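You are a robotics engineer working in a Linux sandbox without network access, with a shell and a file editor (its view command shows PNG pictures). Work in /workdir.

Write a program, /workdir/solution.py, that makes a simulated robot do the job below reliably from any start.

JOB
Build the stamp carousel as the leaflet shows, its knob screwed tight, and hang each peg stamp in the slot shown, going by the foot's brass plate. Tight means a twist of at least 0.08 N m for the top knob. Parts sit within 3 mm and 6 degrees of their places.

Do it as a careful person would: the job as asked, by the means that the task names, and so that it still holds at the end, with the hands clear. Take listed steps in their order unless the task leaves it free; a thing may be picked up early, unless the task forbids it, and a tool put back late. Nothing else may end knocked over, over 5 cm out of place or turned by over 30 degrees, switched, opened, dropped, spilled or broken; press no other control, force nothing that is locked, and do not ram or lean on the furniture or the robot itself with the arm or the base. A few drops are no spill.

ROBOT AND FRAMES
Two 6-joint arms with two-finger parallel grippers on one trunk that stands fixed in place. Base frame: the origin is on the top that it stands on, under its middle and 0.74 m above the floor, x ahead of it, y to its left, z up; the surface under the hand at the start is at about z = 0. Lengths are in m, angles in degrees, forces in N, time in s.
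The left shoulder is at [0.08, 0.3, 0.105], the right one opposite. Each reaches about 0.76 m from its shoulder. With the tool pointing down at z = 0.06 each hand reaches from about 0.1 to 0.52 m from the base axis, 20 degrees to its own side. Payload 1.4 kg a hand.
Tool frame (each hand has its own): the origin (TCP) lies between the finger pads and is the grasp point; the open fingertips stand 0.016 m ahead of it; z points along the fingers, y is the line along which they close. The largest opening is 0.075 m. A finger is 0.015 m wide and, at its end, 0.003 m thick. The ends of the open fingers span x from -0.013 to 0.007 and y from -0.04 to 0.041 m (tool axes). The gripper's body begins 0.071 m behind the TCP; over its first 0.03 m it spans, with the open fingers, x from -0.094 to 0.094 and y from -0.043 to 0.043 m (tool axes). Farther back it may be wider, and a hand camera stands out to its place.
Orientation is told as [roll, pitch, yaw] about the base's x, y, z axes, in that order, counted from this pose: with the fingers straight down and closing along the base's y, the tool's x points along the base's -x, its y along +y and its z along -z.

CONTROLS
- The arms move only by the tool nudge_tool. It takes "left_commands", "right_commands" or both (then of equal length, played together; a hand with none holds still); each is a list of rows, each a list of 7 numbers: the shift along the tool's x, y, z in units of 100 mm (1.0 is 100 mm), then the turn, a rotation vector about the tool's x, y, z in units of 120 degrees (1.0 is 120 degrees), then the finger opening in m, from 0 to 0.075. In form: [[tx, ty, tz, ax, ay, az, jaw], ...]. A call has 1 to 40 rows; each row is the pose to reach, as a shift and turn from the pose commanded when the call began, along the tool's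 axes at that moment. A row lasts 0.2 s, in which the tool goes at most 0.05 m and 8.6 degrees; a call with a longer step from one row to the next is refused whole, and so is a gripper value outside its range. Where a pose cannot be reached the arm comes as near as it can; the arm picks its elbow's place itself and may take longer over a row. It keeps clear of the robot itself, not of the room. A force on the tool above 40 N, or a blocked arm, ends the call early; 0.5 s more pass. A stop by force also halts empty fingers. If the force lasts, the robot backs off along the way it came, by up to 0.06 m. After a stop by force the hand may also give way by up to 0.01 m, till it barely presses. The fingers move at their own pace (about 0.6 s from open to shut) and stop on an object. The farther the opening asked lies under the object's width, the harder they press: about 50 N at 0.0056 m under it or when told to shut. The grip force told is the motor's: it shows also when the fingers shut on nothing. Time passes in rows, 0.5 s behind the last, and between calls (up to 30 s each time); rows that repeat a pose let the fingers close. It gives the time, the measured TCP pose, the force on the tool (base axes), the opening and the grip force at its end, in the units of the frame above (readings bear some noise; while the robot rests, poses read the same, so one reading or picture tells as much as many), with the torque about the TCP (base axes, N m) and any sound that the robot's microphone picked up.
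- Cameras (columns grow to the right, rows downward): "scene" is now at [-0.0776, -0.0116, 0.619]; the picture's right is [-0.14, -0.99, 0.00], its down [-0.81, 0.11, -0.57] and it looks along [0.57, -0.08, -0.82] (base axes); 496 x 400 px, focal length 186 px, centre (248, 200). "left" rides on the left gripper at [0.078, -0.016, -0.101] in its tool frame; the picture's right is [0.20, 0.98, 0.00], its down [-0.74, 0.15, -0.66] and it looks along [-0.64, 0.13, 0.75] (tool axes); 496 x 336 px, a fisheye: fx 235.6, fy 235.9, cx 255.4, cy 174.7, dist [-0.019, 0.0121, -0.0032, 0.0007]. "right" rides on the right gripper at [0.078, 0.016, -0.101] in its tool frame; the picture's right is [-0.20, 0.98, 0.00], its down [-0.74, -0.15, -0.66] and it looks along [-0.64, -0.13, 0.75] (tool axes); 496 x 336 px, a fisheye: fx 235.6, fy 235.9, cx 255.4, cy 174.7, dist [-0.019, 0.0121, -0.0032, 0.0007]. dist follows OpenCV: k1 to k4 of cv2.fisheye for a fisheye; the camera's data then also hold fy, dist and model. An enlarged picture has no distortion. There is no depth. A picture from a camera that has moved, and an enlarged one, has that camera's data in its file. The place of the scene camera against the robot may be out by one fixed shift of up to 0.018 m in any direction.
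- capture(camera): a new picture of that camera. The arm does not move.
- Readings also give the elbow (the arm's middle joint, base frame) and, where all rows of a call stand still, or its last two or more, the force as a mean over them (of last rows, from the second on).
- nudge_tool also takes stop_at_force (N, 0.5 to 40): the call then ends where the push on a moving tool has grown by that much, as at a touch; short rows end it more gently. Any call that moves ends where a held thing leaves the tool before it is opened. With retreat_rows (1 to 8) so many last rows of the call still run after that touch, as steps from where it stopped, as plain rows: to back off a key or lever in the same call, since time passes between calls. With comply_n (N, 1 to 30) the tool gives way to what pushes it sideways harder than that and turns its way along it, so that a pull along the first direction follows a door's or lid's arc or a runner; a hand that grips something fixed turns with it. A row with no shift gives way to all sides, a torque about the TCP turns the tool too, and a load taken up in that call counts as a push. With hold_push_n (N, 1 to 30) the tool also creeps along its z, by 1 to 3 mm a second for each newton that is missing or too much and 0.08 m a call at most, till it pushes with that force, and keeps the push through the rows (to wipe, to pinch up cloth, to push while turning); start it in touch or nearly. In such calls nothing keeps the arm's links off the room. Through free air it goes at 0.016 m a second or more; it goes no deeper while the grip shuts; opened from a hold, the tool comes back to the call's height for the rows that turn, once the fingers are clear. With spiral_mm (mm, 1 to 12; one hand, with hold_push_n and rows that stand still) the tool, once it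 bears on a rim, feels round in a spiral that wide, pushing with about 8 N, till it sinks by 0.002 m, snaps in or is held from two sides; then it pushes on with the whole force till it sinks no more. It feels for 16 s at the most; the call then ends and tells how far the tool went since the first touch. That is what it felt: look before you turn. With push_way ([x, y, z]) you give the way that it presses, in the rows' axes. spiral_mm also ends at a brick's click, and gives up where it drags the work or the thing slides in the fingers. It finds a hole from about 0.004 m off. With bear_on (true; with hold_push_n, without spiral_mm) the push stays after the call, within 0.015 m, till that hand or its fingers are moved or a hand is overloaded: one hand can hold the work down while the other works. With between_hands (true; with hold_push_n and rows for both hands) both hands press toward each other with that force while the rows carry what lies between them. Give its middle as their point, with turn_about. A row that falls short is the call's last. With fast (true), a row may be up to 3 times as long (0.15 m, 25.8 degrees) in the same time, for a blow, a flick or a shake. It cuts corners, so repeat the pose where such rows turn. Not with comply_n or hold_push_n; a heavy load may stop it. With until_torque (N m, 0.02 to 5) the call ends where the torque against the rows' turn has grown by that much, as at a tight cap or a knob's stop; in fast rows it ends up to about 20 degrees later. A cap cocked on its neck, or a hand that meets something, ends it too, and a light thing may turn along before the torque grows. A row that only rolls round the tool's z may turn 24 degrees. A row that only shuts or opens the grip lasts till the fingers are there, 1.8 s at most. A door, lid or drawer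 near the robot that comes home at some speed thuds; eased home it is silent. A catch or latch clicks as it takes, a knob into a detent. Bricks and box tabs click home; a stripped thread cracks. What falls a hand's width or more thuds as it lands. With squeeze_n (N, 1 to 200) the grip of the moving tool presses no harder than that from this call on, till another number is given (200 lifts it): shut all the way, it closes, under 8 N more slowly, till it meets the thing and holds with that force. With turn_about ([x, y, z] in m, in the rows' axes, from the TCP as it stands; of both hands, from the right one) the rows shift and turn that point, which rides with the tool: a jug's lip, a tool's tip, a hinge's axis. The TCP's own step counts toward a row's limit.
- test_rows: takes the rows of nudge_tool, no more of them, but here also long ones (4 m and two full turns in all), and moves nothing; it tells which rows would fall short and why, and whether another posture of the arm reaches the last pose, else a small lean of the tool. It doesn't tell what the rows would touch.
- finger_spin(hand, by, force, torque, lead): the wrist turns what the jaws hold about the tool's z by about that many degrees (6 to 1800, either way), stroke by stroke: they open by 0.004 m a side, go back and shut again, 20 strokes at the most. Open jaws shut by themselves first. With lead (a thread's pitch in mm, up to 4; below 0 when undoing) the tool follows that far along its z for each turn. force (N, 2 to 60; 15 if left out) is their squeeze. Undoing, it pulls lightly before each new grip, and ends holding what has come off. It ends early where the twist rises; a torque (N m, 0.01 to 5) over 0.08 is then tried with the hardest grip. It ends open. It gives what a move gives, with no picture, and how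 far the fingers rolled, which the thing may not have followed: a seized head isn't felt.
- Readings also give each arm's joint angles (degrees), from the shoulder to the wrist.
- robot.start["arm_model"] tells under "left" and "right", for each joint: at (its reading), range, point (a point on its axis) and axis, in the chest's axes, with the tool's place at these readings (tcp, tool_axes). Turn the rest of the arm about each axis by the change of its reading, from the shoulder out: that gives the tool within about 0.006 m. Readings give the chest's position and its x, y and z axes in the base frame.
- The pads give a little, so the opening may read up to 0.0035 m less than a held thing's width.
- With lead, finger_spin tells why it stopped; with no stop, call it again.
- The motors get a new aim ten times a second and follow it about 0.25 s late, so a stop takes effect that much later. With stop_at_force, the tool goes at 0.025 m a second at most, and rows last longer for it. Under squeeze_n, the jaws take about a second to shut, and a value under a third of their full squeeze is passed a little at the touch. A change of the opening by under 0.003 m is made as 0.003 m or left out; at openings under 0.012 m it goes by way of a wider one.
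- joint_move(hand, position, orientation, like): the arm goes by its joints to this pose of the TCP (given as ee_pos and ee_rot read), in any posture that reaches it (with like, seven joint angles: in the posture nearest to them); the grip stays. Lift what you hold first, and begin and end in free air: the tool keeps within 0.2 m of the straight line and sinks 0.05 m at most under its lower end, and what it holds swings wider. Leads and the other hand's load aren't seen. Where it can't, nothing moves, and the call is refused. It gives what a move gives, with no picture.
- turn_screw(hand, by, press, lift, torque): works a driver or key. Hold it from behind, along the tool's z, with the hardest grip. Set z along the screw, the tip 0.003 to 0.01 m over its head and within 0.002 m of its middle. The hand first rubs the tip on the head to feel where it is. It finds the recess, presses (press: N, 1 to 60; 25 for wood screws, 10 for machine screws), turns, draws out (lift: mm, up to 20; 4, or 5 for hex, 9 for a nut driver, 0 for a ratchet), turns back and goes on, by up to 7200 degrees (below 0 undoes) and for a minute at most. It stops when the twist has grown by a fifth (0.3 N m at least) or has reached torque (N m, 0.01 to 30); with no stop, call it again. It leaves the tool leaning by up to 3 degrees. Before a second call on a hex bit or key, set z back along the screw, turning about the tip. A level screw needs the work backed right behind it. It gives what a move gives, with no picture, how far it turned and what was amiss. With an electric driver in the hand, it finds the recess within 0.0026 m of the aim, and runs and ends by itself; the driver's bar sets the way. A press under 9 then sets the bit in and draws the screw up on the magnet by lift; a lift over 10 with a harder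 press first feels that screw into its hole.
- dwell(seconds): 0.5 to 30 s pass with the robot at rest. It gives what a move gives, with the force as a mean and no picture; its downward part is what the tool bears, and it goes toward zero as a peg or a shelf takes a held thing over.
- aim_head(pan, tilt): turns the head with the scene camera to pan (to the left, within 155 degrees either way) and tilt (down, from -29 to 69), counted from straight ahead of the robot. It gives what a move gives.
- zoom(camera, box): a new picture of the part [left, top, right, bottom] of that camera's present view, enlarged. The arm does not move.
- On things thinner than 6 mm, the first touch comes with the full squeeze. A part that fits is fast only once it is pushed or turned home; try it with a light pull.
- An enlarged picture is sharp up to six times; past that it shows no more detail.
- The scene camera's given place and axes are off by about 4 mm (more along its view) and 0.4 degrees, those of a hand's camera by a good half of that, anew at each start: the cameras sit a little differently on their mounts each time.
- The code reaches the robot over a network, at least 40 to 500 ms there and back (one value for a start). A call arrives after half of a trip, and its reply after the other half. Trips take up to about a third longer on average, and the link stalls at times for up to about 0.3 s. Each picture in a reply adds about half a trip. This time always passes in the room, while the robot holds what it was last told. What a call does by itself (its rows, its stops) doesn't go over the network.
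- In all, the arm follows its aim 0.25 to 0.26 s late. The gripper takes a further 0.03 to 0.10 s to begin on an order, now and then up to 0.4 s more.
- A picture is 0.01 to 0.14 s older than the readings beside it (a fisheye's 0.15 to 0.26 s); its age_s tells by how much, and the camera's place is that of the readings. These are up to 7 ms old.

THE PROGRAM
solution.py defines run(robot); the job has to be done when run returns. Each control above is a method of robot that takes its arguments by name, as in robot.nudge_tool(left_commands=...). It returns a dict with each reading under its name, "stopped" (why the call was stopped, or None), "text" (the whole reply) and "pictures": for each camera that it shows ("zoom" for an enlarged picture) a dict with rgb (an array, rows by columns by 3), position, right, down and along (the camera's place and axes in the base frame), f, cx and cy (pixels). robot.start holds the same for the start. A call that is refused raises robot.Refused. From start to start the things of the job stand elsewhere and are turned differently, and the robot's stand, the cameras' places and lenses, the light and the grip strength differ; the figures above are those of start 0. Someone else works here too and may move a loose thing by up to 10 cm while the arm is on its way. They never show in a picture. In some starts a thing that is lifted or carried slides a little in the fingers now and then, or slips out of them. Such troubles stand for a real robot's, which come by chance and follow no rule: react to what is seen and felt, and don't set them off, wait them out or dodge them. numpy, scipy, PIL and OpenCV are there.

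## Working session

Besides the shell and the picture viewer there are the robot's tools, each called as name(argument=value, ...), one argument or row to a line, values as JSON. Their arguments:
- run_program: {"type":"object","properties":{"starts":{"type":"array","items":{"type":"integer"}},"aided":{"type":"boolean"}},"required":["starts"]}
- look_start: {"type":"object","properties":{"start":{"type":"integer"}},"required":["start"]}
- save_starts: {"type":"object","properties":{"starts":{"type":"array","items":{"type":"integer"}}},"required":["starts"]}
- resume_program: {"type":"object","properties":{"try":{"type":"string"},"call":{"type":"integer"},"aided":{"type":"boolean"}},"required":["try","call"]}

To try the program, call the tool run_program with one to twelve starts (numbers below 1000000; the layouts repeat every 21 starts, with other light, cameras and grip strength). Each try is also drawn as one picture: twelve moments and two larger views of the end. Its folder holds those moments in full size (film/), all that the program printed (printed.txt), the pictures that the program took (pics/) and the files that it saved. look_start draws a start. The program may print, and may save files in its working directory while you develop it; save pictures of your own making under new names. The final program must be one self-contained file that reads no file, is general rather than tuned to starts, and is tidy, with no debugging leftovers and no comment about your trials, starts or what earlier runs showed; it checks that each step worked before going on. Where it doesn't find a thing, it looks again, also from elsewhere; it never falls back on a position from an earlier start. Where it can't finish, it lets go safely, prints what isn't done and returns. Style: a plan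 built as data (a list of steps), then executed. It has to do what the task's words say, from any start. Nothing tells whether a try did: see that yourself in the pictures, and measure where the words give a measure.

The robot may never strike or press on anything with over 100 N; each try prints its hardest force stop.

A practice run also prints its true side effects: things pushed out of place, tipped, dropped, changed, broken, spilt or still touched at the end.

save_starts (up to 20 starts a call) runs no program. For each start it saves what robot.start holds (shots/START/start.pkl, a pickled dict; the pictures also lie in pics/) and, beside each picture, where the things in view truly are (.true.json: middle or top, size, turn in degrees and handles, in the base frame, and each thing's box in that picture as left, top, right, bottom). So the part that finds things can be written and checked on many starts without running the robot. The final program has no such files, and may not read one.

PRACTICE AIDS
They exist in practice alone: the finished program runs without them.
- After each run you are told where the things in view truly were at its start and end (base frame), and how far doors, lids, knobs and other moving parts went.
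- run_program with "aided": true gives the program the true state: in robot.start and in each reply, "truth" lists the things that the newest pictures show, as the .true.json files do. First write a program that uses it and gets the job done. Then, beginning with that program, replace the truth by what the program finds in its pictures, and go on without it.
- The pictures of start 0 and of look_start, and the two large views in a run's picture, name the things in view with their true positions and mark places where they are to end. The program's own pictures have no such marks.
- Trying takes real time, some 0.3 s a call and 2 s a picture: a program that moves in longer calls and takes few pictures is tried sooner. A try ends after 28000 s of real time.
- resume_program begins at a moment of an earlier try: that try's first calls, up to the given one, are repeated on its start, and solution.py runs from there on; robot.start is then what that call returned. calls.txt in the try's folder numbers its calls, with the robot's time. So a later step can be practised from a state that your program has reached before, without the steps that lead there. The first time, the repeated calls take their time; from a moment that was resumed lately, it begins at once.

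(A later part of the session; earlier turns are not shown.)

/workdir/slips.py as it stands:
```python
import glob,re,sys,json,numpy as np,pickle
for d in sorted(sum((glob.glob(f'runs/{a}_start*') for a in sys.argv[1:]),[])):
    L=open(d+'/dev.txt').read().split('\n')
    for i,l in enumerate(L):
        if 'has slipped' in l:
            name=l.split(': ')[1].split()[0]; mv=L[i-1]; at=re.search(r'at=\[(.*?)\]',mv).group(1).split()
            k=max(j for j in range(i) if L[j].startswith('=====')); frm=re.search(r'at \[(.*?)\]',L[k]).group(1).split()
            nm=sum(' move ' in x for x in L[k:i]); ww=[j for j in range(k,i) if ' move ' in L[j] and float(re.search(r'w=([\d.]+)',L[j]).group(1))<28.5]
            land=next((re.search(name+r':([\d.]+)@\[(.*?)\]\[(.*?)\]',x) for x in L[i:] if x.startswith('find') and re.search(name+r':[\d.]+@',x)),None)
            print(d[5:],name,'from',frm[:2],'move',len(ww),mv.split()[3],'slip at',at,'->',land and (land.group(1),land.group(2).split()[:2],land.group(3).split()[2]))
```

```bash
cd /workdir; grep -n -B14 -A3 "collar1 has slipped" runs/040_start73/dev.txt | cut -c1-260; grep -n -B12 -A6 "knob is not under" runs/040_start73/dev.txt | cut -c1-260
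```

```text
521-493 move right 17 t=824.4 at=[ 221.1 -358.8  251.9] miss=[-1.9 -0.2 -1.5  0.  -0.   0.4] w=25.5 F=[0.3, -0.7, 1.0] T=[0.0, -0.03, -0.03]  
522-494 see scene zoom n=439 low=
523-END the inspection calls 2 real 2 cpu 0
524-CHECKPOINT 495 the inspection
525-===== collar1 left tilt 28 spin 0 cost 3.6/0.0 at [428.8 239.7   0. ] out [0. 0. 0.]
526-496 move left 15 t=829.9 at=[421.7 237.6  77.1] miss=[ 1.4  2.1  0.   0.1 -0.3  0. ] w=40.9 F=[-0.2, 0.6, 0.2] T=[0.0, -0.01, -0.02]  
527-497 see left full n=40 low= dtool=[-0.4 -1.5  2.  -0.4 -0.1 -0.3]
528-498 move left 8 t=832.5 at=[422.5 239.9  33.4] miss=[ 0.7  0.4  0.2  0.1 -0.3  0. ] w=40.9 F=[0.1, -0.1, 0.2] T=[0.01, -0.02, 0.0]  
529-499 see left zoom n=106 low= dtool=[ 0.5  1.   0.3 -0.   0.1 -0. ]
530-500 move left 4 t=834.3 at=[422.6 239.1  18.7] miss=[ 0.4  0.6 -0.6  0.  -0.   0. ] w=40.9 F=[-0.5, -0.2, 0.5] T=[0.0, 0.02, 0.0]  
531-501 move left 4 t=835.8 at=[423.2 239.4  15.7] miss=[-0.1  0.3 -0.4  0.1  0.1 -0.1] w=40.9 F=[-1.4, -0.1, 4.2] T=[0.08, -0.03, 0.0]  
532-502 move left 3 t=837.9 at=[423.1 240.2  15.7] miss=[ 0.  -0.6 -0.3 -0.1  0.2 -0. ] w=24.8 F=[-0.9, -0.9, 2.7] T=[-0.05, -0.01, -0.01]  
533-503 move left 6 t=839.7 at=[422.6 240.7  54.2] miss=[ 0.4 -0.5  1.2 -0.  -0.2 -0. ] w=24.8 F=[0.6, 0.0, -0.7] T=[-0.02, 0.0, -0.01]  
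534-505 move left 19 t=842.0 at=[425.5 240.2 183.2] miss=[-106.3 -220.7   -6.    -0.     0.3  -41.5] w=0.0 F=[2.2, -1.1, 1.0] T=[0.0, 0.02, -0.01] stopped in row 6 (left hand): the held thing left the tool; the commanded pose is now the measured one ['heard: t
535:PRINT the upper collar: collar1 has slipped out of the fingers
536-506 move left 3 t=845.1 at=[425.5 240.3 183.2] miss=[-0.2 -0.1  0.  -0.1  0.  -0. ] w=10.1 F=[-1.0, 0.0, 0.1] T=[0.01, 0.01, 0.01]  
537-507 move left 8 t=847.4 at=[426.  240.  223.4] miss=[-0.5  0.2 -0.2  0.1  0.1  0.1] w=10.1 F=[-1.1, 0.2, -0.7] T=[0.04, -0.03, 0.01]  
538-508 move left 11 t=850.3 at=[220.7 361.4 252.8] miss=[-0.7 -1.4 -2.9 -0.2  0.3 -0.4] w=10.1 F=[-0.2, -0.5, 0.0] T=[-0.01, -0.02, 0.0]  
32-30 move right 13 t=56.9 at=[ 209.8 -120.5  181.7] miss=[ 0.7  0.7 -0.4 -0.1  0.2  0.2] w=74.9 F=[-0.2, 1.0, 0.0] T=[-0.01, -0.03, -0.02]  
33-31 see right full n=66 low= dtool=[ 0. -0.  0.  0. -0.  0.]
34-31 see right full n=290 low= dtool=[ 0.1 -0.9 -0.9 -0.2 -0.2 -0.1]
35-32 move right 15 t=61.2 at=[ 221.1 -361.1  249.3] miss=[-1.2  1.6  1.1  0.2 -0.2  0.2] w=74.9 F=[0.1, -1.7, -0.2] T=[-0.02, 0.03, -0.04]  
36-38 see scene zoom n=1072 low=
37-END finding the parts calls 38 real 70 cpu 15
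38-CHECKPOINT 39 finding the parts
39-===== knob right tilt 22 spin 40 cost 0.0/0.0 at [430.3 -24.    0. ] out [0. 0. 0.]
40-40 move right 20 t=74.7 at=[425.5 -25.1  78.7] miss=[ 1.6 -1.5 -1.1 -0.1 -0.  -0.1] w=40.9 F=[-1.3, -0.8, -0.3] T=[-0.02, 0.02, 0.02]  
41-41 see right full n=247 low= dtool=[ 0.5 -0.8 -0.3 -0.4  0.   0. ]
42-42 move right 7 t=77.3 at=[425.6 -27.   43.5] miss=[ 1.4  0.4 -1.   0.  -0.1 -0.1] w=40.9 F=[0.8, -0.3, 1.3] T=[0.0, 0.02, 0.04]  
43-43 see right zoom n=0 low=knob:0.00/94! dtool=[0. 0. 0. 0. 0. 0.]
44:PRINT making room: knob is not under the hand
45-44 move right 7 t=79.8 at=[428.4 -27.   75.6] miss=[-1.2  0.3  2.  -0.1 -0.1 -0.1] w=40.9 F=[-0.6, -0.4, -1.3] T=[0.01, 0.01, 0.01]  
46-45 move right 20 t=84.5 at=[ 221.8 -359.3  250.2] miss=[-1.8 -0.3  0.   0.2  0.4  0.5] w=40.9 F=[0.0, -0.3, -0.5] T=[-0.05, -0.02, -0.02]  
47-51 see scene zoom n=1051 low=
48-find scene zoom knob:1.00@[476.9  64.3   0. ][0. 0. 1.]
49-END making room calls 12 real 34 cpu 14
50-CHECKPOINT 52 making room
```

```bash
cd /workdir; python3 slips.py 024 025 028 030 036 037 040 | sed "s/'//g"
```

```text
025_start11 yellow from [198.2, 253.] move 3 24 slip at [286.7, 113.3, 233.9] -> (0.91, [480.9, 51.1], -0.1)
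025_start11 yellow from [479.9, 51.1] move 3 27 slip at [178., -72., 162.9] -> (0.99, [212.5, -219.3], -0.1)
025_start17 lwheel from [425.8, -178.4] move 3 18 slip at [423.6, -183.5, 177.3] -> (1.00, [431.5, -175.9], 1.)
025_start19 lwheel from [425., -196.2] move 3 21 slip at [417.9, -196.8, 187.6] -> (1.00, [430.9, -194.5], 1.)
028_start13 red from [155.5, 76.7] move 3 12 slip at [197.3, 45.8, 118.9] -> (0.95, [157.7, 99.], -0.1)
028_start13 red from [157.8, 98.6] move 3 11 slip at [176.5, 12.9, 117.1] -> (0.99, [242.8, 159.1], -0.1)
028_start13 red from [242.8, 159.1] move 3 22 slip at [241.6, 163.9, 84.7] -> (0.97, [282.7, 135.], -0.1)
028_start13 red from [282.7, 135.] move 2 6 slip at [285.8, 131.8, 64.6] -> (0.97, [270.2, 110.8], -0.1)
028_start13 pink from [321.3, 299.9] move 3 16 slip at [318.7, 291.9, 129.9] -> (0.96, [296.4, 277.9], -0.1)
028_start19 pink from [310.9, 282.5] move 2 6 slip at [308.4, 283.8, 92.9] -> (0.95, [291.5, 281.2], -0.1)
028_start33 white from [271.4, -230.5] move 3 15 slip at [274.4, -39.2, 180.7] -> (0.77, [317., -86.], -0.1)
028_start38 sleeve1 from [386.3, 162.6] move 3 15 slip at [386.6, 162.2, 177.5] -> (0.98, [368.8, 98.3], 0.)
030_start25 sleeve2 from [506.5, -21.3] move 3 14 slip at [500.1, -23.6, 191.9] -> (0.69, [267.3, 71.1], 0.)
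030_start26 black from [344.4, -309.4] move 3 6 slip at [340.2, -309.7, 86.7] -> (1.00, [343.7, -309.5], 1.)
030_start29 knob from [464.1, 5.8] move 3 23 slip at [295.3, -13.2, 192.3] -> None
030_start31 collar1 from [430.6, 241.7] move 2 6 slip at [424.8, 240.9, 54.] -> (1.00, [431.4, 241.5], 1.)
030_start37 pink from [207.1, 252.8] move 3 11 slip at [235.4, 206.5, 122.5] -> (0.93, [255.3, 256.6], -0.1)
036_start43 knob from [369.5, 289.8] move 43 9 slip at [283.9, 232.3, 204.2] -> None
036_start44 black from [245., -309.5] move 3 6 slip at [245.4, -301.5, 85.6] -> (0.97, [236.7, -311.3], -0.1)
036_start54 purple from [215.6, 187.6] move 3 14 slip at [228.4, 171.2, 122.] -> (0.94, [167.9, 185.2], -0.1)
036_start54 pink from [301.1, 289.1] move 3 20 slip at [286.4, 187.9, 110.7] -> (1.00, [251.1, 184.4], -0.1)
040_start73 brown from [214.6, -250.4] move 3 21 slip at [221.5, -241.3, 200.2] -> (0.97, [270., -239.2], -0.1)
040_start73 brown from [269.7, -239.2] move 3 20 slip at [185.3, -60.8, 136.7] -> (0.97, [128.5, 46.1], -0.1)
040_start73 collar1 from [428.8, 239.7] move 3 19 slip at [425.5, 240.2, 183.2] -> None
040_start77 yellow from [175.1, 277.8] move 3 24 slip at [289.1, 198.8, 222.3] -> (0.78, [470.3, 260.3], -0.1)
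040_start77 yellow from [472.1, 259.5] move 3 25 slip at [470.4, 285.9, 164.7] -> (1.00, [416.7, 291.6], -0.1)
040_start81 orange from [328.1, 281.6] move 3 26 slip at [359.9, 131.6, 220.4] -> (0.94, [234.5, 166.8], -0.1)
040_start81 swheel from [159.6, -60.] move 2 6 slip at [155.4, -57.8, 64.] -> (0.99, [159.6, -60.5], 1.)
040_start81 collar2 from [403.8, 290.9] move 3 26 slip at [392.9, 204.6, 175.5] -> (1.00, [417.5, 201.], 1.)
```

```bash
cd /workdir; sed -n 279,302p runs/040_start77/dev.txt | cut -c1-200; sed -n 373,378p runs/040_start77/dev.txt | cut -c1-200; cat t39.py t55.py t41.py
```

```text
===== yellow left tilt 22 spin 20 cost 9.4/3.2 at [175.1 277.8   0. ] out [0. 0. 0.]
259 move left 11 t=453.7 at=[172.3 273.6  92.7] miss=[-0.8  2.1  0.9  0.1  0.4  0.4] w=34.5 F=[0.0, 0.6, 0.3] T=[-0.04, -0.01, -0.02]  
260 see left full n=121 low= dtool=[ 0.4 -1.   1.5 -0.6 -0.6  0.3]
261 move left 6 t=456.2 at=[171.3 277.   69.4] miss=[-0.1 -0.2 -0.8  0.2 -0.  -0.1] w=34.5 F=[0.6, -0.4, -0.1] T=[0.02, 0.01, 0.01]  
262 see left zoom n=128 low= dtool=[ 1.1 -0.  -1.6 -0.  -0.3 -0.1]
263 move left 4 t=458.2 at=[170.9 276.1  53.1] miss=[ 0.1  0.4 -0.1  0.1  0.1  0. ] w=34.5 F=[0.2, -0.5, 0.3] T=[0.0, -0.03, 0.0]  
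264 move left 3 t=460.3 at=[170.8 276.2  53.1] miss=[ 0.1  0.1 -0.  -0.   0.  -0. ] w=19.0 F=[0.7, 0.7, -0.2] T=[-0.04, 0.01, 0.02]  
265 move left 6 t=462.3 at=[170.5 276.6  92.9] miss=[-0.  -0.3  0.3 -0.   0.1 -0. ] w=19.0 F=[-0.1, -0.3, -0.3] T=[-0.03, 0.0, -0.05]  
267 move left 24 t=465.1 at=[289.1 198.8 222.3] miss=[  71.9 -255.4 -102.2   -3.1    0.5  -55.8] w=0.0 F=[-0.3, 0.3, -1.3] T=[0.02, 0.0, 0.01] stopped in row 9 (left hand): the held thing left the too
PRINT the large yellow stamp: yellow has slipped out of the fingers
268 move left 3 t=468.2 at=[289.1 198.8 222.3] miss=[ 0.2 -0.1  0.  -0.1  0.  -0. ] w=10.0 F=[0.5, -0.3, -0.4] T=[-0.01, 0.04, -0.02]  
269 move left 7 t=470.4 at=[288.9 198.4 262.1] miss=[ 0.2  0.4  0.2 -0.1 -0.2  0.3] w=10.0 F=[0.0, -0.2, 0.4] T=[-0.02, -0.02, 0.03]  
270 move left 8 t=472.7 at=[220.3 361.3 249.7] miss=[-0.4 -1.3  0.4 -0.2  0.1 -0.6] w=10.0 F=[0.4, 0.6, 0.6] T=[-0.01, 0.03, 0.03]  
276 see scene zoom n=643 low=collar1:0.38/20
find scene zoom yellow:0.66
277 move left 10 t=480.2 at=[238.6 219.1 189.5] miss=[ 1.3  0.8  0.5  0.2 -0.2  0. ] w=75.0 F=[-0.4, -0.9, -0.3] T=[0.02, -0.02, -0.02]  
278 see left full n=168 low=collar1:0.41/8 dtool=[-0.3 -0.5  1.  -0.2 -0.1 -0.1]
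find left  yellow:0.78@[470.3 260.3  15.5][ 1.   0.2 -0.1]
279 move left 10 t=486.0 at=[220.8 361.7 248. ] miss=[-0.6 -1.2  1.1 -0.3  0.1 -0.1] w=75.0 F=[-0.6, 0.4, -0.6] T=[0.03, 0.01, 0.0]  
280 move left 16 t=490.1 at=[495.3 263.1  87.3] miss=[ 0.4  2.3 -0.1  0.2 -0.2  0.2] w=75.0 F=[1.5, 0.0, 0.5] T=[0.02, 0.01, 0.0]  
281 see left full n=52 low= dtool=[-0.4 -0.4  0.7 -0.2  0.1 -0.1]
find left zoom yellow:0.51
PRINT the large yellow stamp: yellow is not under the hand
283 move left 16 t=495.4 at=[222.  360.5 250.2] miss=[-1.6 -0.3 -0.6 -0.3  0.3 -0.1] w=75.0 F=[0.2, -0.1, 0.1] T=[0.01, 0.03, -0.02]  
===== yellow left tilt 139 spin 0 cost 11.5/7.0 at [472.1 259.9  15.5] out [-4.6 27.6  0. ]
342 move left 16 t=647.7 at=[469.8 259.4  82.1] miss=[ 2.6  0.6 -1.5  0.2 -0.   0.2] w=43.0 F=[0.9, -1.1, 0.7] T=[0.03, 0.02, 0.02]  
343 see left full n=27 low= dtool=[ 0.1 -0.3 -0.2 -0.1  0.1 -0. ]
344 move left 7 t=650.3 at=[470.9 260.9  39.9] miss=[ 1.4  0.4 -0.2  0.3  0.2  0.3] w=43.0 F=[-0.8, 0.7, 0.1] T=[0.0, 0.0, 0.04]  
345 see left zoom n=56 low=yellow:0.44/129 dtool=[0. 0. 0. 0. 0. 0.]
PRINT the large yellow stamp: yellow is not under the hand
exec(open('lib.py').read())
ims=[]
for a in sys.argv[1:]:
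    run,n=a.split(':'); w,s,names=snapshot(run,int(n)); v=w.measure(s,names)
    print(a,{k:(v.get(k),round(t.share,2),round(t.count),round(t.against)) for k,t in w.tallies.items()})
    im=verdicts(w,s,list(w.tallies),1,0.6); ims.append(cv2.copyMakeBorder(im,0,496-im.shape[0],0,496-im.shape[1],0) if im.shape[1]<=496 else cv2.resize(im,(496,496)))
while len(ims)%3 and len(ims)>3: ims.append(0*ims[0])
cv2.imwrite('o.png',np.vstack([np.hstack(ims[i:i+3]) for i in range(0,len(ims),3)]))
from lib import *
ims=[]
for a in sys.argv[1:]:
    run,n=a.split(':'); R=Replay(run); first=int(open(R.dir+'/first.txt').read()) if os.path.exists(R.dir+'/first.txt') else 0
    im=list(R.reply(int(n)-first)['pictures'].values())[0]['rgb'][:,:,::-1]; im=(255*(im/255.)**0.8).astype('u1')
    ims.append(cv2.copyMakeBorder(im,0,496-im.shape[0],0,496-im.shape[1],0))
while len(ims)%3 and len(ims)>3: ims.append(0*ims[0])
cv2.imwrite('o.png',np.vstack([np.hstack(ims[i:i+3]) for i in range(0,len(ims),3)]))
from lib import *
for a in sys.argv[1:]:
    run,ns=a.split(':'); log=pickle.load(open(f'runs/{run}/log.pkl','rb'))
    for n in ns.split(','):
        e=log[int(n)-1]; r=e[2]
        print(run,n,e[0],'|',' / '.join(l for l in r['text'].split('\n') if not any(l.startswith(k) for k in('left_','right_','chest','clock','head')))[:600])
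        for s in('left','right'):
            if s+'_commands' in e[1]: print('   ',r[s+'_ee_pos'],r[s+'_ee_rot'],r[s+'_joint angles'],r[s+'_elbow'])
```

```bash
cd /workdir && ls src && wc -l src/*.py && cat src/h_find.py
```

```text
a_geom.py
b_shapes.py
c_view.py
d_match.py
e_belief.py
f_arm.py
g_world.py
h_find.py
i_space.py
j_grips.py
k_moves.py
l_look.py
m_work.py
n_plan.py
   129 src/a_geom.py
   135 src/b_shapes.py
   198 src/c_view.py
    74 src/d_match.py
   204 src/e_belief.py
   142 src/f_arm.py
   247 src/g_world.py
   156 src/h_find.py
   182 src/i_space.py
   315 src/j_grips.py
   142 src/k_moves.py
   150 src/l_look.py
   346 src/m_work.py
   278 src/n_plan.py
  2698 total
# ---------------------------------------------------------------- finding parts

WORK_AREA, CLUTTER_HEIGHT = ((0.07, 0.55), (-0.41, 0.41)), 0.105


def probes(part):
    """Points within the part's main pieces, by material, the most telling material first."""
    groups = {}
    for piece in part.shape:
        if piece.kind != 'mark' and piece.material not in ('steel', 'rubber') and piece.radius > 0.012:
            reach = np.abs(piece.points[:, :2]).max()
            rings = ((0.35, 0), (0.6, 0), (0.92, 0)) if reach > 0.03 else ((0.8, -0.7), (0.8, 0.7))
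            groups[piece.material] = np.vstack([circle(out * reach, piece.centre[2] + up * piece.half_height, 10)
                                                for out, up in rings])
    if part.kind.endswith('stamp'):
        size = DIM[part.kind]
        groups['wood'] = np.vstack([groups['wood'], np.linspace(size['z2'] + 3, size['z3'] - 3, 10)[:, None] * MM * UP])
    return sorted(groups.items(), key=lambda item: (item[0] in ('white', 'grey'), item[0] == ('hub' if part.keyed else 'wood')))


def on_its_side(part):
    """The pose in which a part lies on the table over the origin, pointing along x."""
    points = np.vstack([piece.points for piece in part.shape]) - part.middle * UP
    R = max((rot_y(angle) for angle in np.arange(88, 100) * DEG), key=lambda R: (points @ R[2]).min())
    return Pose(-(points @ R[2]).min() * UP, R) @ Pose(-part.middle * UP)


def on_its_head(part):
    return Pose(2 * part.middle * UP, rot_x(np.pi))


def toppled(part):
    """The poses in which a part can come to rest over the origin after a fall."""
    sides = [Pose(R=rot_z(angle)) @ on_its_side(part) for angle in np.arange(0, 360, 20) * DEG]
    return sides + [on_its_head(part)] * (part.name == 'knob')


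class Finder:
    """Looks in one picture for parts whose place is not known."""

    def __init__(self, world, sighting, area):
        self.world, self.sighting, self.maps = world, sighting, {}
        self.area = table_grid(area, 3 * MM).reshape(-1, 3)
        self.search_on(None)

    def search_on(self, support):
        """Turns the search to the table (None) or to a part's disc, and notes which pixels are explained by what is known."""
        world, view = self.world, self.sighting.view
        self.camera, self.grid = world.camera(self.sighting.camera, view, world.belief.x)[0], self.area
        if support:
            (middle, radius, half), place = cylinders_of(support)[0], world.pose(support).p
            self.grid = self.area[np.linalg.norm((self.area - place)[:, :2], axis=1) < radius] + (place[2] + middle + half) * UP
        bodies = {name: body[:2] for name, body in world.bodies(self.sighting.camera, world.belief.x).items()}
        self.taken = np.zeros((view.height, view.width), np.uint8)
        for outline in sorted(outlines(view, self.camera, bodies), key=lambda o: self.camera(o.pose(o.piece.centre))[2]):
            if outline.piece.kind != 'mark':
                self.taken[outline.mask(view, 1) > 0] = not support or outline.piece is not support.shape[0]

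    def suits(self, material, points):
        """How well the colours at each set of points suit the material, leaving out those that are hidden."""
        if material not in self.maps:
            white = 'white' if self.world.parts['grey'].known else 'lit'
            faces = dict(wood=['wood', 'rubber'], white=[white]).get(material, [material])
            self.maps[material] = np.max([likeness(self.sighting.image, face) for face in faces], 0).astype(np.float32)
        X = self.camera.inverse()(points)
        uv = self.sighting.view.project(X)
        clear = (sample(self.taken, uv) == 0) & self.sighting.view.shows(uv) & (X[..., 2] > 0)
        return (sample(self.maps[material], uv) * clear).sum(-1) / np.maximum(clear.sum(-1), 0.5 * clear.shape[-1])

    def candidates(self, part, rests, count):
        """The poses at which the picture's colours suit the part best."""
        groups, found = probes(part), []
        for rest in rests:
            places, score = self.grid, 1.0
            for material, points in groups:
                score = score * self.suits(material, places[:, None] + rest(points))
                places, score = places[score > 0.08], score[score > 0.08]
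            material, points = groups[0]
            middle = rest(points).mean(0)
            around = circle(np.linalg.norm(rest(points) - middle, axis=1).max() + 0.02, 0, 12)
            score = score * (1 - self.suits(material, places[:, None] + middle + around))
            found += [(score[i], rest.shifted(places[i])) for i in np.argsort(-score)[:300]]
        best, middle = [], groups[0][1].mean(0)
        for score, pose in sorted(found, key=lambda item: -item[0]):
            apart = (norm(pose(middle) - other(middle)) > 0.02 or pose.axis @ other.axis < 0.8 for other in best)
            if len(best) < count and all(apart):
                best.append(pose)
        return best

    def turned_right(self, part, pose):
        """The foot with its plate, or a wheel with its slots, where the picture has them."""
        angles = np.arange(0, 360, 2) * DEG
        if part.name == 'foot':
            material, sign = 'brass', 1
            points = np.array([[x, y, DIM['foot']['h']] for x in (33, 43) for y in (-15, -8, 0, 8, 15)]) * MM
        else:
            slots, first, radius = SLOTS[part.name]
            material, sign = 'wood', -1
            points = np.array([(radius + more) * level(first + k * 2 * np.pi / slots) + 2 * MM * UP
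                               for k in range(slots) for more in (0, 0.005, 0.01)])
        shifts = [vec(x, y, 0) * MM for x in (-4, -2, 0, 2, 4) for y in (-4, -2, 0, 2, 4)]
        turned_points = np.array([points @ rot_z(a).T for a in angles])
        score = sign * self.suits(material, pose.p + np.array(shifts)[:, None, None] + turned_points)
        return Pose(pose.p, rot_z(angles[cv2.blur(score.max(0)[None].astype(np.float32), (3, 1)).argmax()]))

    def tried(self, part, pose, expected=False):
        """How well the part suits the picture near this pose, and its best pose. Where it is `expected`, any edges will do."""
        world = self.world
        world.lay(part, pose, 3, 4 if part.keyed else 10)
        tally, pose = world.fit_alone(self.sighting, part)
        world.forget(part)
        colour = min(self.suits(material, pose(points)) for material, points in probes(part))
        plenty = max(12, 7 * MM * self.sighting.view.f[0] / norm(pose.p - self.camera.p))
        return (tally.share if expected else tally.likeness) * min(1, tally.count / plenty) * min(1, colour / 0.35), pose

    def best(self, part, rests):
        poses = self.candidates(part, rests, 2 if part.keyed else 5 if len(rests) == 1 else 10)
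        results = [self.tried(part, self.turned_right(part, pose) if part.keyed else pose) for pose in poses]
        return max(results, key=lambda result: result[0], default=(0, None))

    def clutter(self):
        """The faces (normal, offset) of a block round each large wooden thing that is no part of the job."""
        places = table_grid(((0.07, 0.62), (-0.52, 0.52)), 2 * MM)
        wood = (self.suits('wood', places[:, :, None]) > 0.3).astype(np.uint8)
        wood = cv2.morphologyEx(cv2.morphologyEx(wood, cv2.MORPH_OPEN, np.ones((3, 3))), cv2.MORPH_CLOSE, np.ones((5, 5)))
        count, labels = cv2.connectedComponents(wood)
        patches = [places[labels == k] for k in range(1, count)]
        return [ConvexHull(np.vstack([patch, patch + CLUTTER_HEIGHT * UP])).equations
                for patch in patches if len(patch) * (2 * MM) ** 2 > 0.01]

    def guesses(self, part):
        """Scores and poses for a part. One that got lost may lie toppled, or on a disc, or at the seat it was bound for."""
        world, fallen = self.world, part.last_place is not None and not part.keyed
        for support in [None] + [disc for disc in world.parts.values() if fallen and disc.keyed and disc.known and not disc.held]:
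            self.search_on(support)
            for rests, bias in (([Pose()], 0.02), (toppled(part), 0))[:1 + fallen]:
                score, pose = self.best(part, rests)
                if not (support and pose and Space(world).gaps(pose, skin_points(part)).min() < -3 * MM):
                    yield score + bias - 0.05 * bool(support), pose
        seat = world.bound_for.get(part)
        if seat and seat.parent.known:
            self.taken[:] = 0
            for pose in (world.pose(seat.parent) @ place for place in seat.landings(part)):
                yield self.tried(part, self.turned_right(part, pose) if part.keyed else pose, expected=True)

    def find(self, parts, least):
        """Places those parts in the world whose score is high enough. Returns the doubtful places of those that got lost."""
        leads = {}
        for part in sorted(parts, key=lambda part: part.name not in LARGE):
            score, pose = max(self.guesses(part), key=lambda guess: guess[0])
            if score > least:
                self.world.lay(part, pose, 100, 20)
                self.world.measure(self.sighting, [part.name], aligned=True)
            elif score > 0.45 and part.last_place is not None:
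                leads[part] = pose(part.middle * UP)
        return leads
```

```bash
cd /workdir && cat src/l_look.py
```

```text
# ---------------------------------------------------------------- looking

# Places from which the left hand's camera overlooks the table: x, y, z, yaw, tilt. The right hand's are mirrored.
LOOKOUTS = ((0.24, 0.22, 0.19, -45, 18), (0.39, 0.18, 0.19, -80, 29), (0.36, 0.09, 0.21, 10, 26),
            (0.23, 0.02, 0.19, -10, 22), (0.21, 0.12, 0.18, -85, 18))


class Looker(Mover):
    """Keeps track of where the parts are. `steady` holds those that were looked for anew and found where they had been."""

    def __init__(self, world):
        super().__init__(world)
        self.steady = set()

    def seek(self, sighting):
        """Looks in a picture for the parts whose place is not known, and closer where a hand's wide view leaves a doubt."""
        world, missing = self.world, self.world.unknown()
        leads = Finder(world, sighting, WORK_AREA).find(missing, 0.7) if missing else {}
        for part, point in leads.items() if sighting.camera != 'scene' else ():
            self.seek_near(sighting.camera, part, point, 0.68)
        refound = [part for part in missing if part.known and part.last_place is not None]
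        self.steady -= set(missing)
        self.steady |= {part for part in refound if norm(world.pose(part).p - part.last_place) < 4 * MM}

    def seek_near(self, camera, part, point, least):
        """Looks for one part in an enlarged picture of one place."""
        sighting = self.world.zoom(camera, point, 0.13)
        Finder(self.world, sighting, point[:2, None] + vec(-0.045, 0.045)).find([part], least)

    def review(self, sighting):
        """Learns from a picture and seeks the loose parts that have left their places. Returns those."""
        world = self.world
        seen = world.measure(sighting)
        built = [seen.get(part.name) for part in world.parts.values() if part.mounted or part is world.foot]
        seen['foot'] = any(built) or False not in built
        gone = [part for part in world.parts.values() if part.loose and seen.get(part.name) is False and part not in self.steady]
        for part in gone:
            world.lose(part)
        if gone:
            self.seek(sighting)
        return [part for part in gone if part not in self.steady]

    def look(self, arm):
        """A look round before the hand goes in among the parts."""
        moved = self.review(self.world.capture(arm.name))
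        if moved:
            raise Trouble(' and '.join(part.name for part in moved) + ' not found in its place')

    def hover(self, arm, tool, opening):
        """Brings one open hand to a pose, with the other out of the way unless it holds something out, and looks round."""
        if not self.load(self.other(arm)):
            self.park(self.other(arm))
        self.travel(arm, tool, opening)
        self.look(arm)

    def peer(self, arm, part, point, width=0.085):
        """A close look at a point. Tells whether the part is where it is thought to be: True, False, or None for unclear."""
        return self.world.measure(self.world.zoom(arm.name, point, width)).get(part.name)

    def lookouts(self):
        """Arms and poses from which their cameras overlook the table, and then the places under the large wheel's rim."""
        world = self.world
        for arm, (x, y, z, yaw, tilt) in product(self.arms, LOOKOUTS):
            pose = Pose([x, y * arm.side, z], tool_axes(yaw * arm.side * DEG, tilt * DEG))
            if Space(world).gaps(pose, hand_balls(arm, OPEN)).min() > 15 * MM and joint_margin(arm.joints_for(pose)) > DEG:
                yield arm, pose
        if world.parts['lwheel'].mounted and world.foot.known:
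            under_rim = (world.pose(world.foot).p + 0.075 * level(angle) + 0.013 * UP for angle in SPINS[2::4])
            yield from filter(None, map(self.viewpoint, under_rim))

    def look_from(self, arm, pose):
        self.park(self.other(arm))
        self.travel(arm, pose, OPEN)
        return self.world.capture(arm.name)

    def get_ready(self):
        """Finds the parts, and learns where the cameras and hands truly are."""
        world = self.world
        world.call('aim_head', pan=0, tilt=55)
        self.park_both()
        world.capture('scene')
        self.seek(world.panorama())
        for part in world.parts.values():
            if part.known:
                world.lay(part, world.pose(part), 2.5, 1.5)
        world.belief.reset('scene', SCENE_DOUBT, world.belief.x[world.belief.at['scene']])
        for arm, pose in self.lookouts():
            sighting = self.look_from(arm, pose)
            world.measure(sighting, ['rim 1', 'rim -1'])
            world.measure(sighting)
            self.seek(sighting)
        self.survey()
        if not world.foot.known:
            raise Trouble('the foot is not found')
        world.fence = fence_around([world.pose(part).p[:2] for part in world.parts.values() if part.known])

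    def survey(self):
        """Looks over the table from the head, and from the hands as long as a part is missing."""
        self.park_both()
        sighting = self.world.panorama()
        self.review(sighting)
        self.seek(sighting)
        if not any(part.keyed for part in self.world.unknown()):
            self.world.clutter = Finder(self.world, sighting, WORK_AREA).clutter()
        for arm, pose in self.lookouts() if self.world.unknown() else ():
            if not self.load(arm):
                sighting = self.look_from(arm, pose)
                self.world.measure(sighting)
                self.seek(sighting)
                if not self.world.unknown():
                    break
        self.park_both()

    def viewpoint(self, point, without=()):
        """An arm and a pose from which its camera has a close and free sight of a point near the table, or None."""
        space, options = Space(self.world, without), []
        for arm, yaw, back, tilt in product(self.arms, SPINS[::2], (0, 0.04, 0.08), (22, 44)):
            tool = Pose(point + 0.075 * UP - back * level(yaw), tool_axes(yaw, tilt * DEG))
            cost = unease(arm, [(space, tool, hand_balls(arm, OPEN))]) + 6 * space.screening(tool(arm.mount.p), point)
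            options.append((cost + back / 0.02 + tilt / 10, arm, tool))
        cost, *view = min(options, key=lambda option: option[0])
        return view if cost < np.inf else None

    def examine(self, part):
        """Looks closely at a part on the table where its pose is open to doubt."""
        world, middle = self.world, self.world.pose(part)(part.middle * UP)
        view = self.viewpoint(middle, [part])
        if not view:
            raise Trouble(f'{part.name} is out of reach')
        arm, tool = view
        self.hover(arm, tool, OPEN)
        if part.name == 'lwheel':
            return self.square_hole(arm, part)
        middle = world.pose(part)(part.middle * UP)
        world.lose(part)
        self.seek_near(arm.name, part, middle, 0.62)
        if not part.known:
            raise Trouble(f'{part.name} is not under the hand')
        self.steady.add(part)

    def square_hole(self, arm, wheel):
        """Looks which way the wheel's square hole is turned; eight slots leave that open by 45 degrees."""
        world, top = self.world, DIM[wheel.name]['h'] * MM
        sighting = world.zoom(arm.name, world.pose(wheel)(top * UP), 0.05)
        world.measure(sighting)
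        camera = world.camera(arm.name, sighting.view, world.belief.x)[0]
        ring = np.array([circle(radius * MM, top, 64) for radius in (4.7, 5.0, 5.3)])
        light = sample(sighting.image, sighting.view.project((camera.inverse() @ world.pose(wheel))(ring))).mean((0, 2))
        if light @ np.cos(4 * np.arange(64) * 2 * np.pi / 64) < 0:
            wheel.rest = wheel.rest @ Pose(R=rot_z(np.pi / 4))
```

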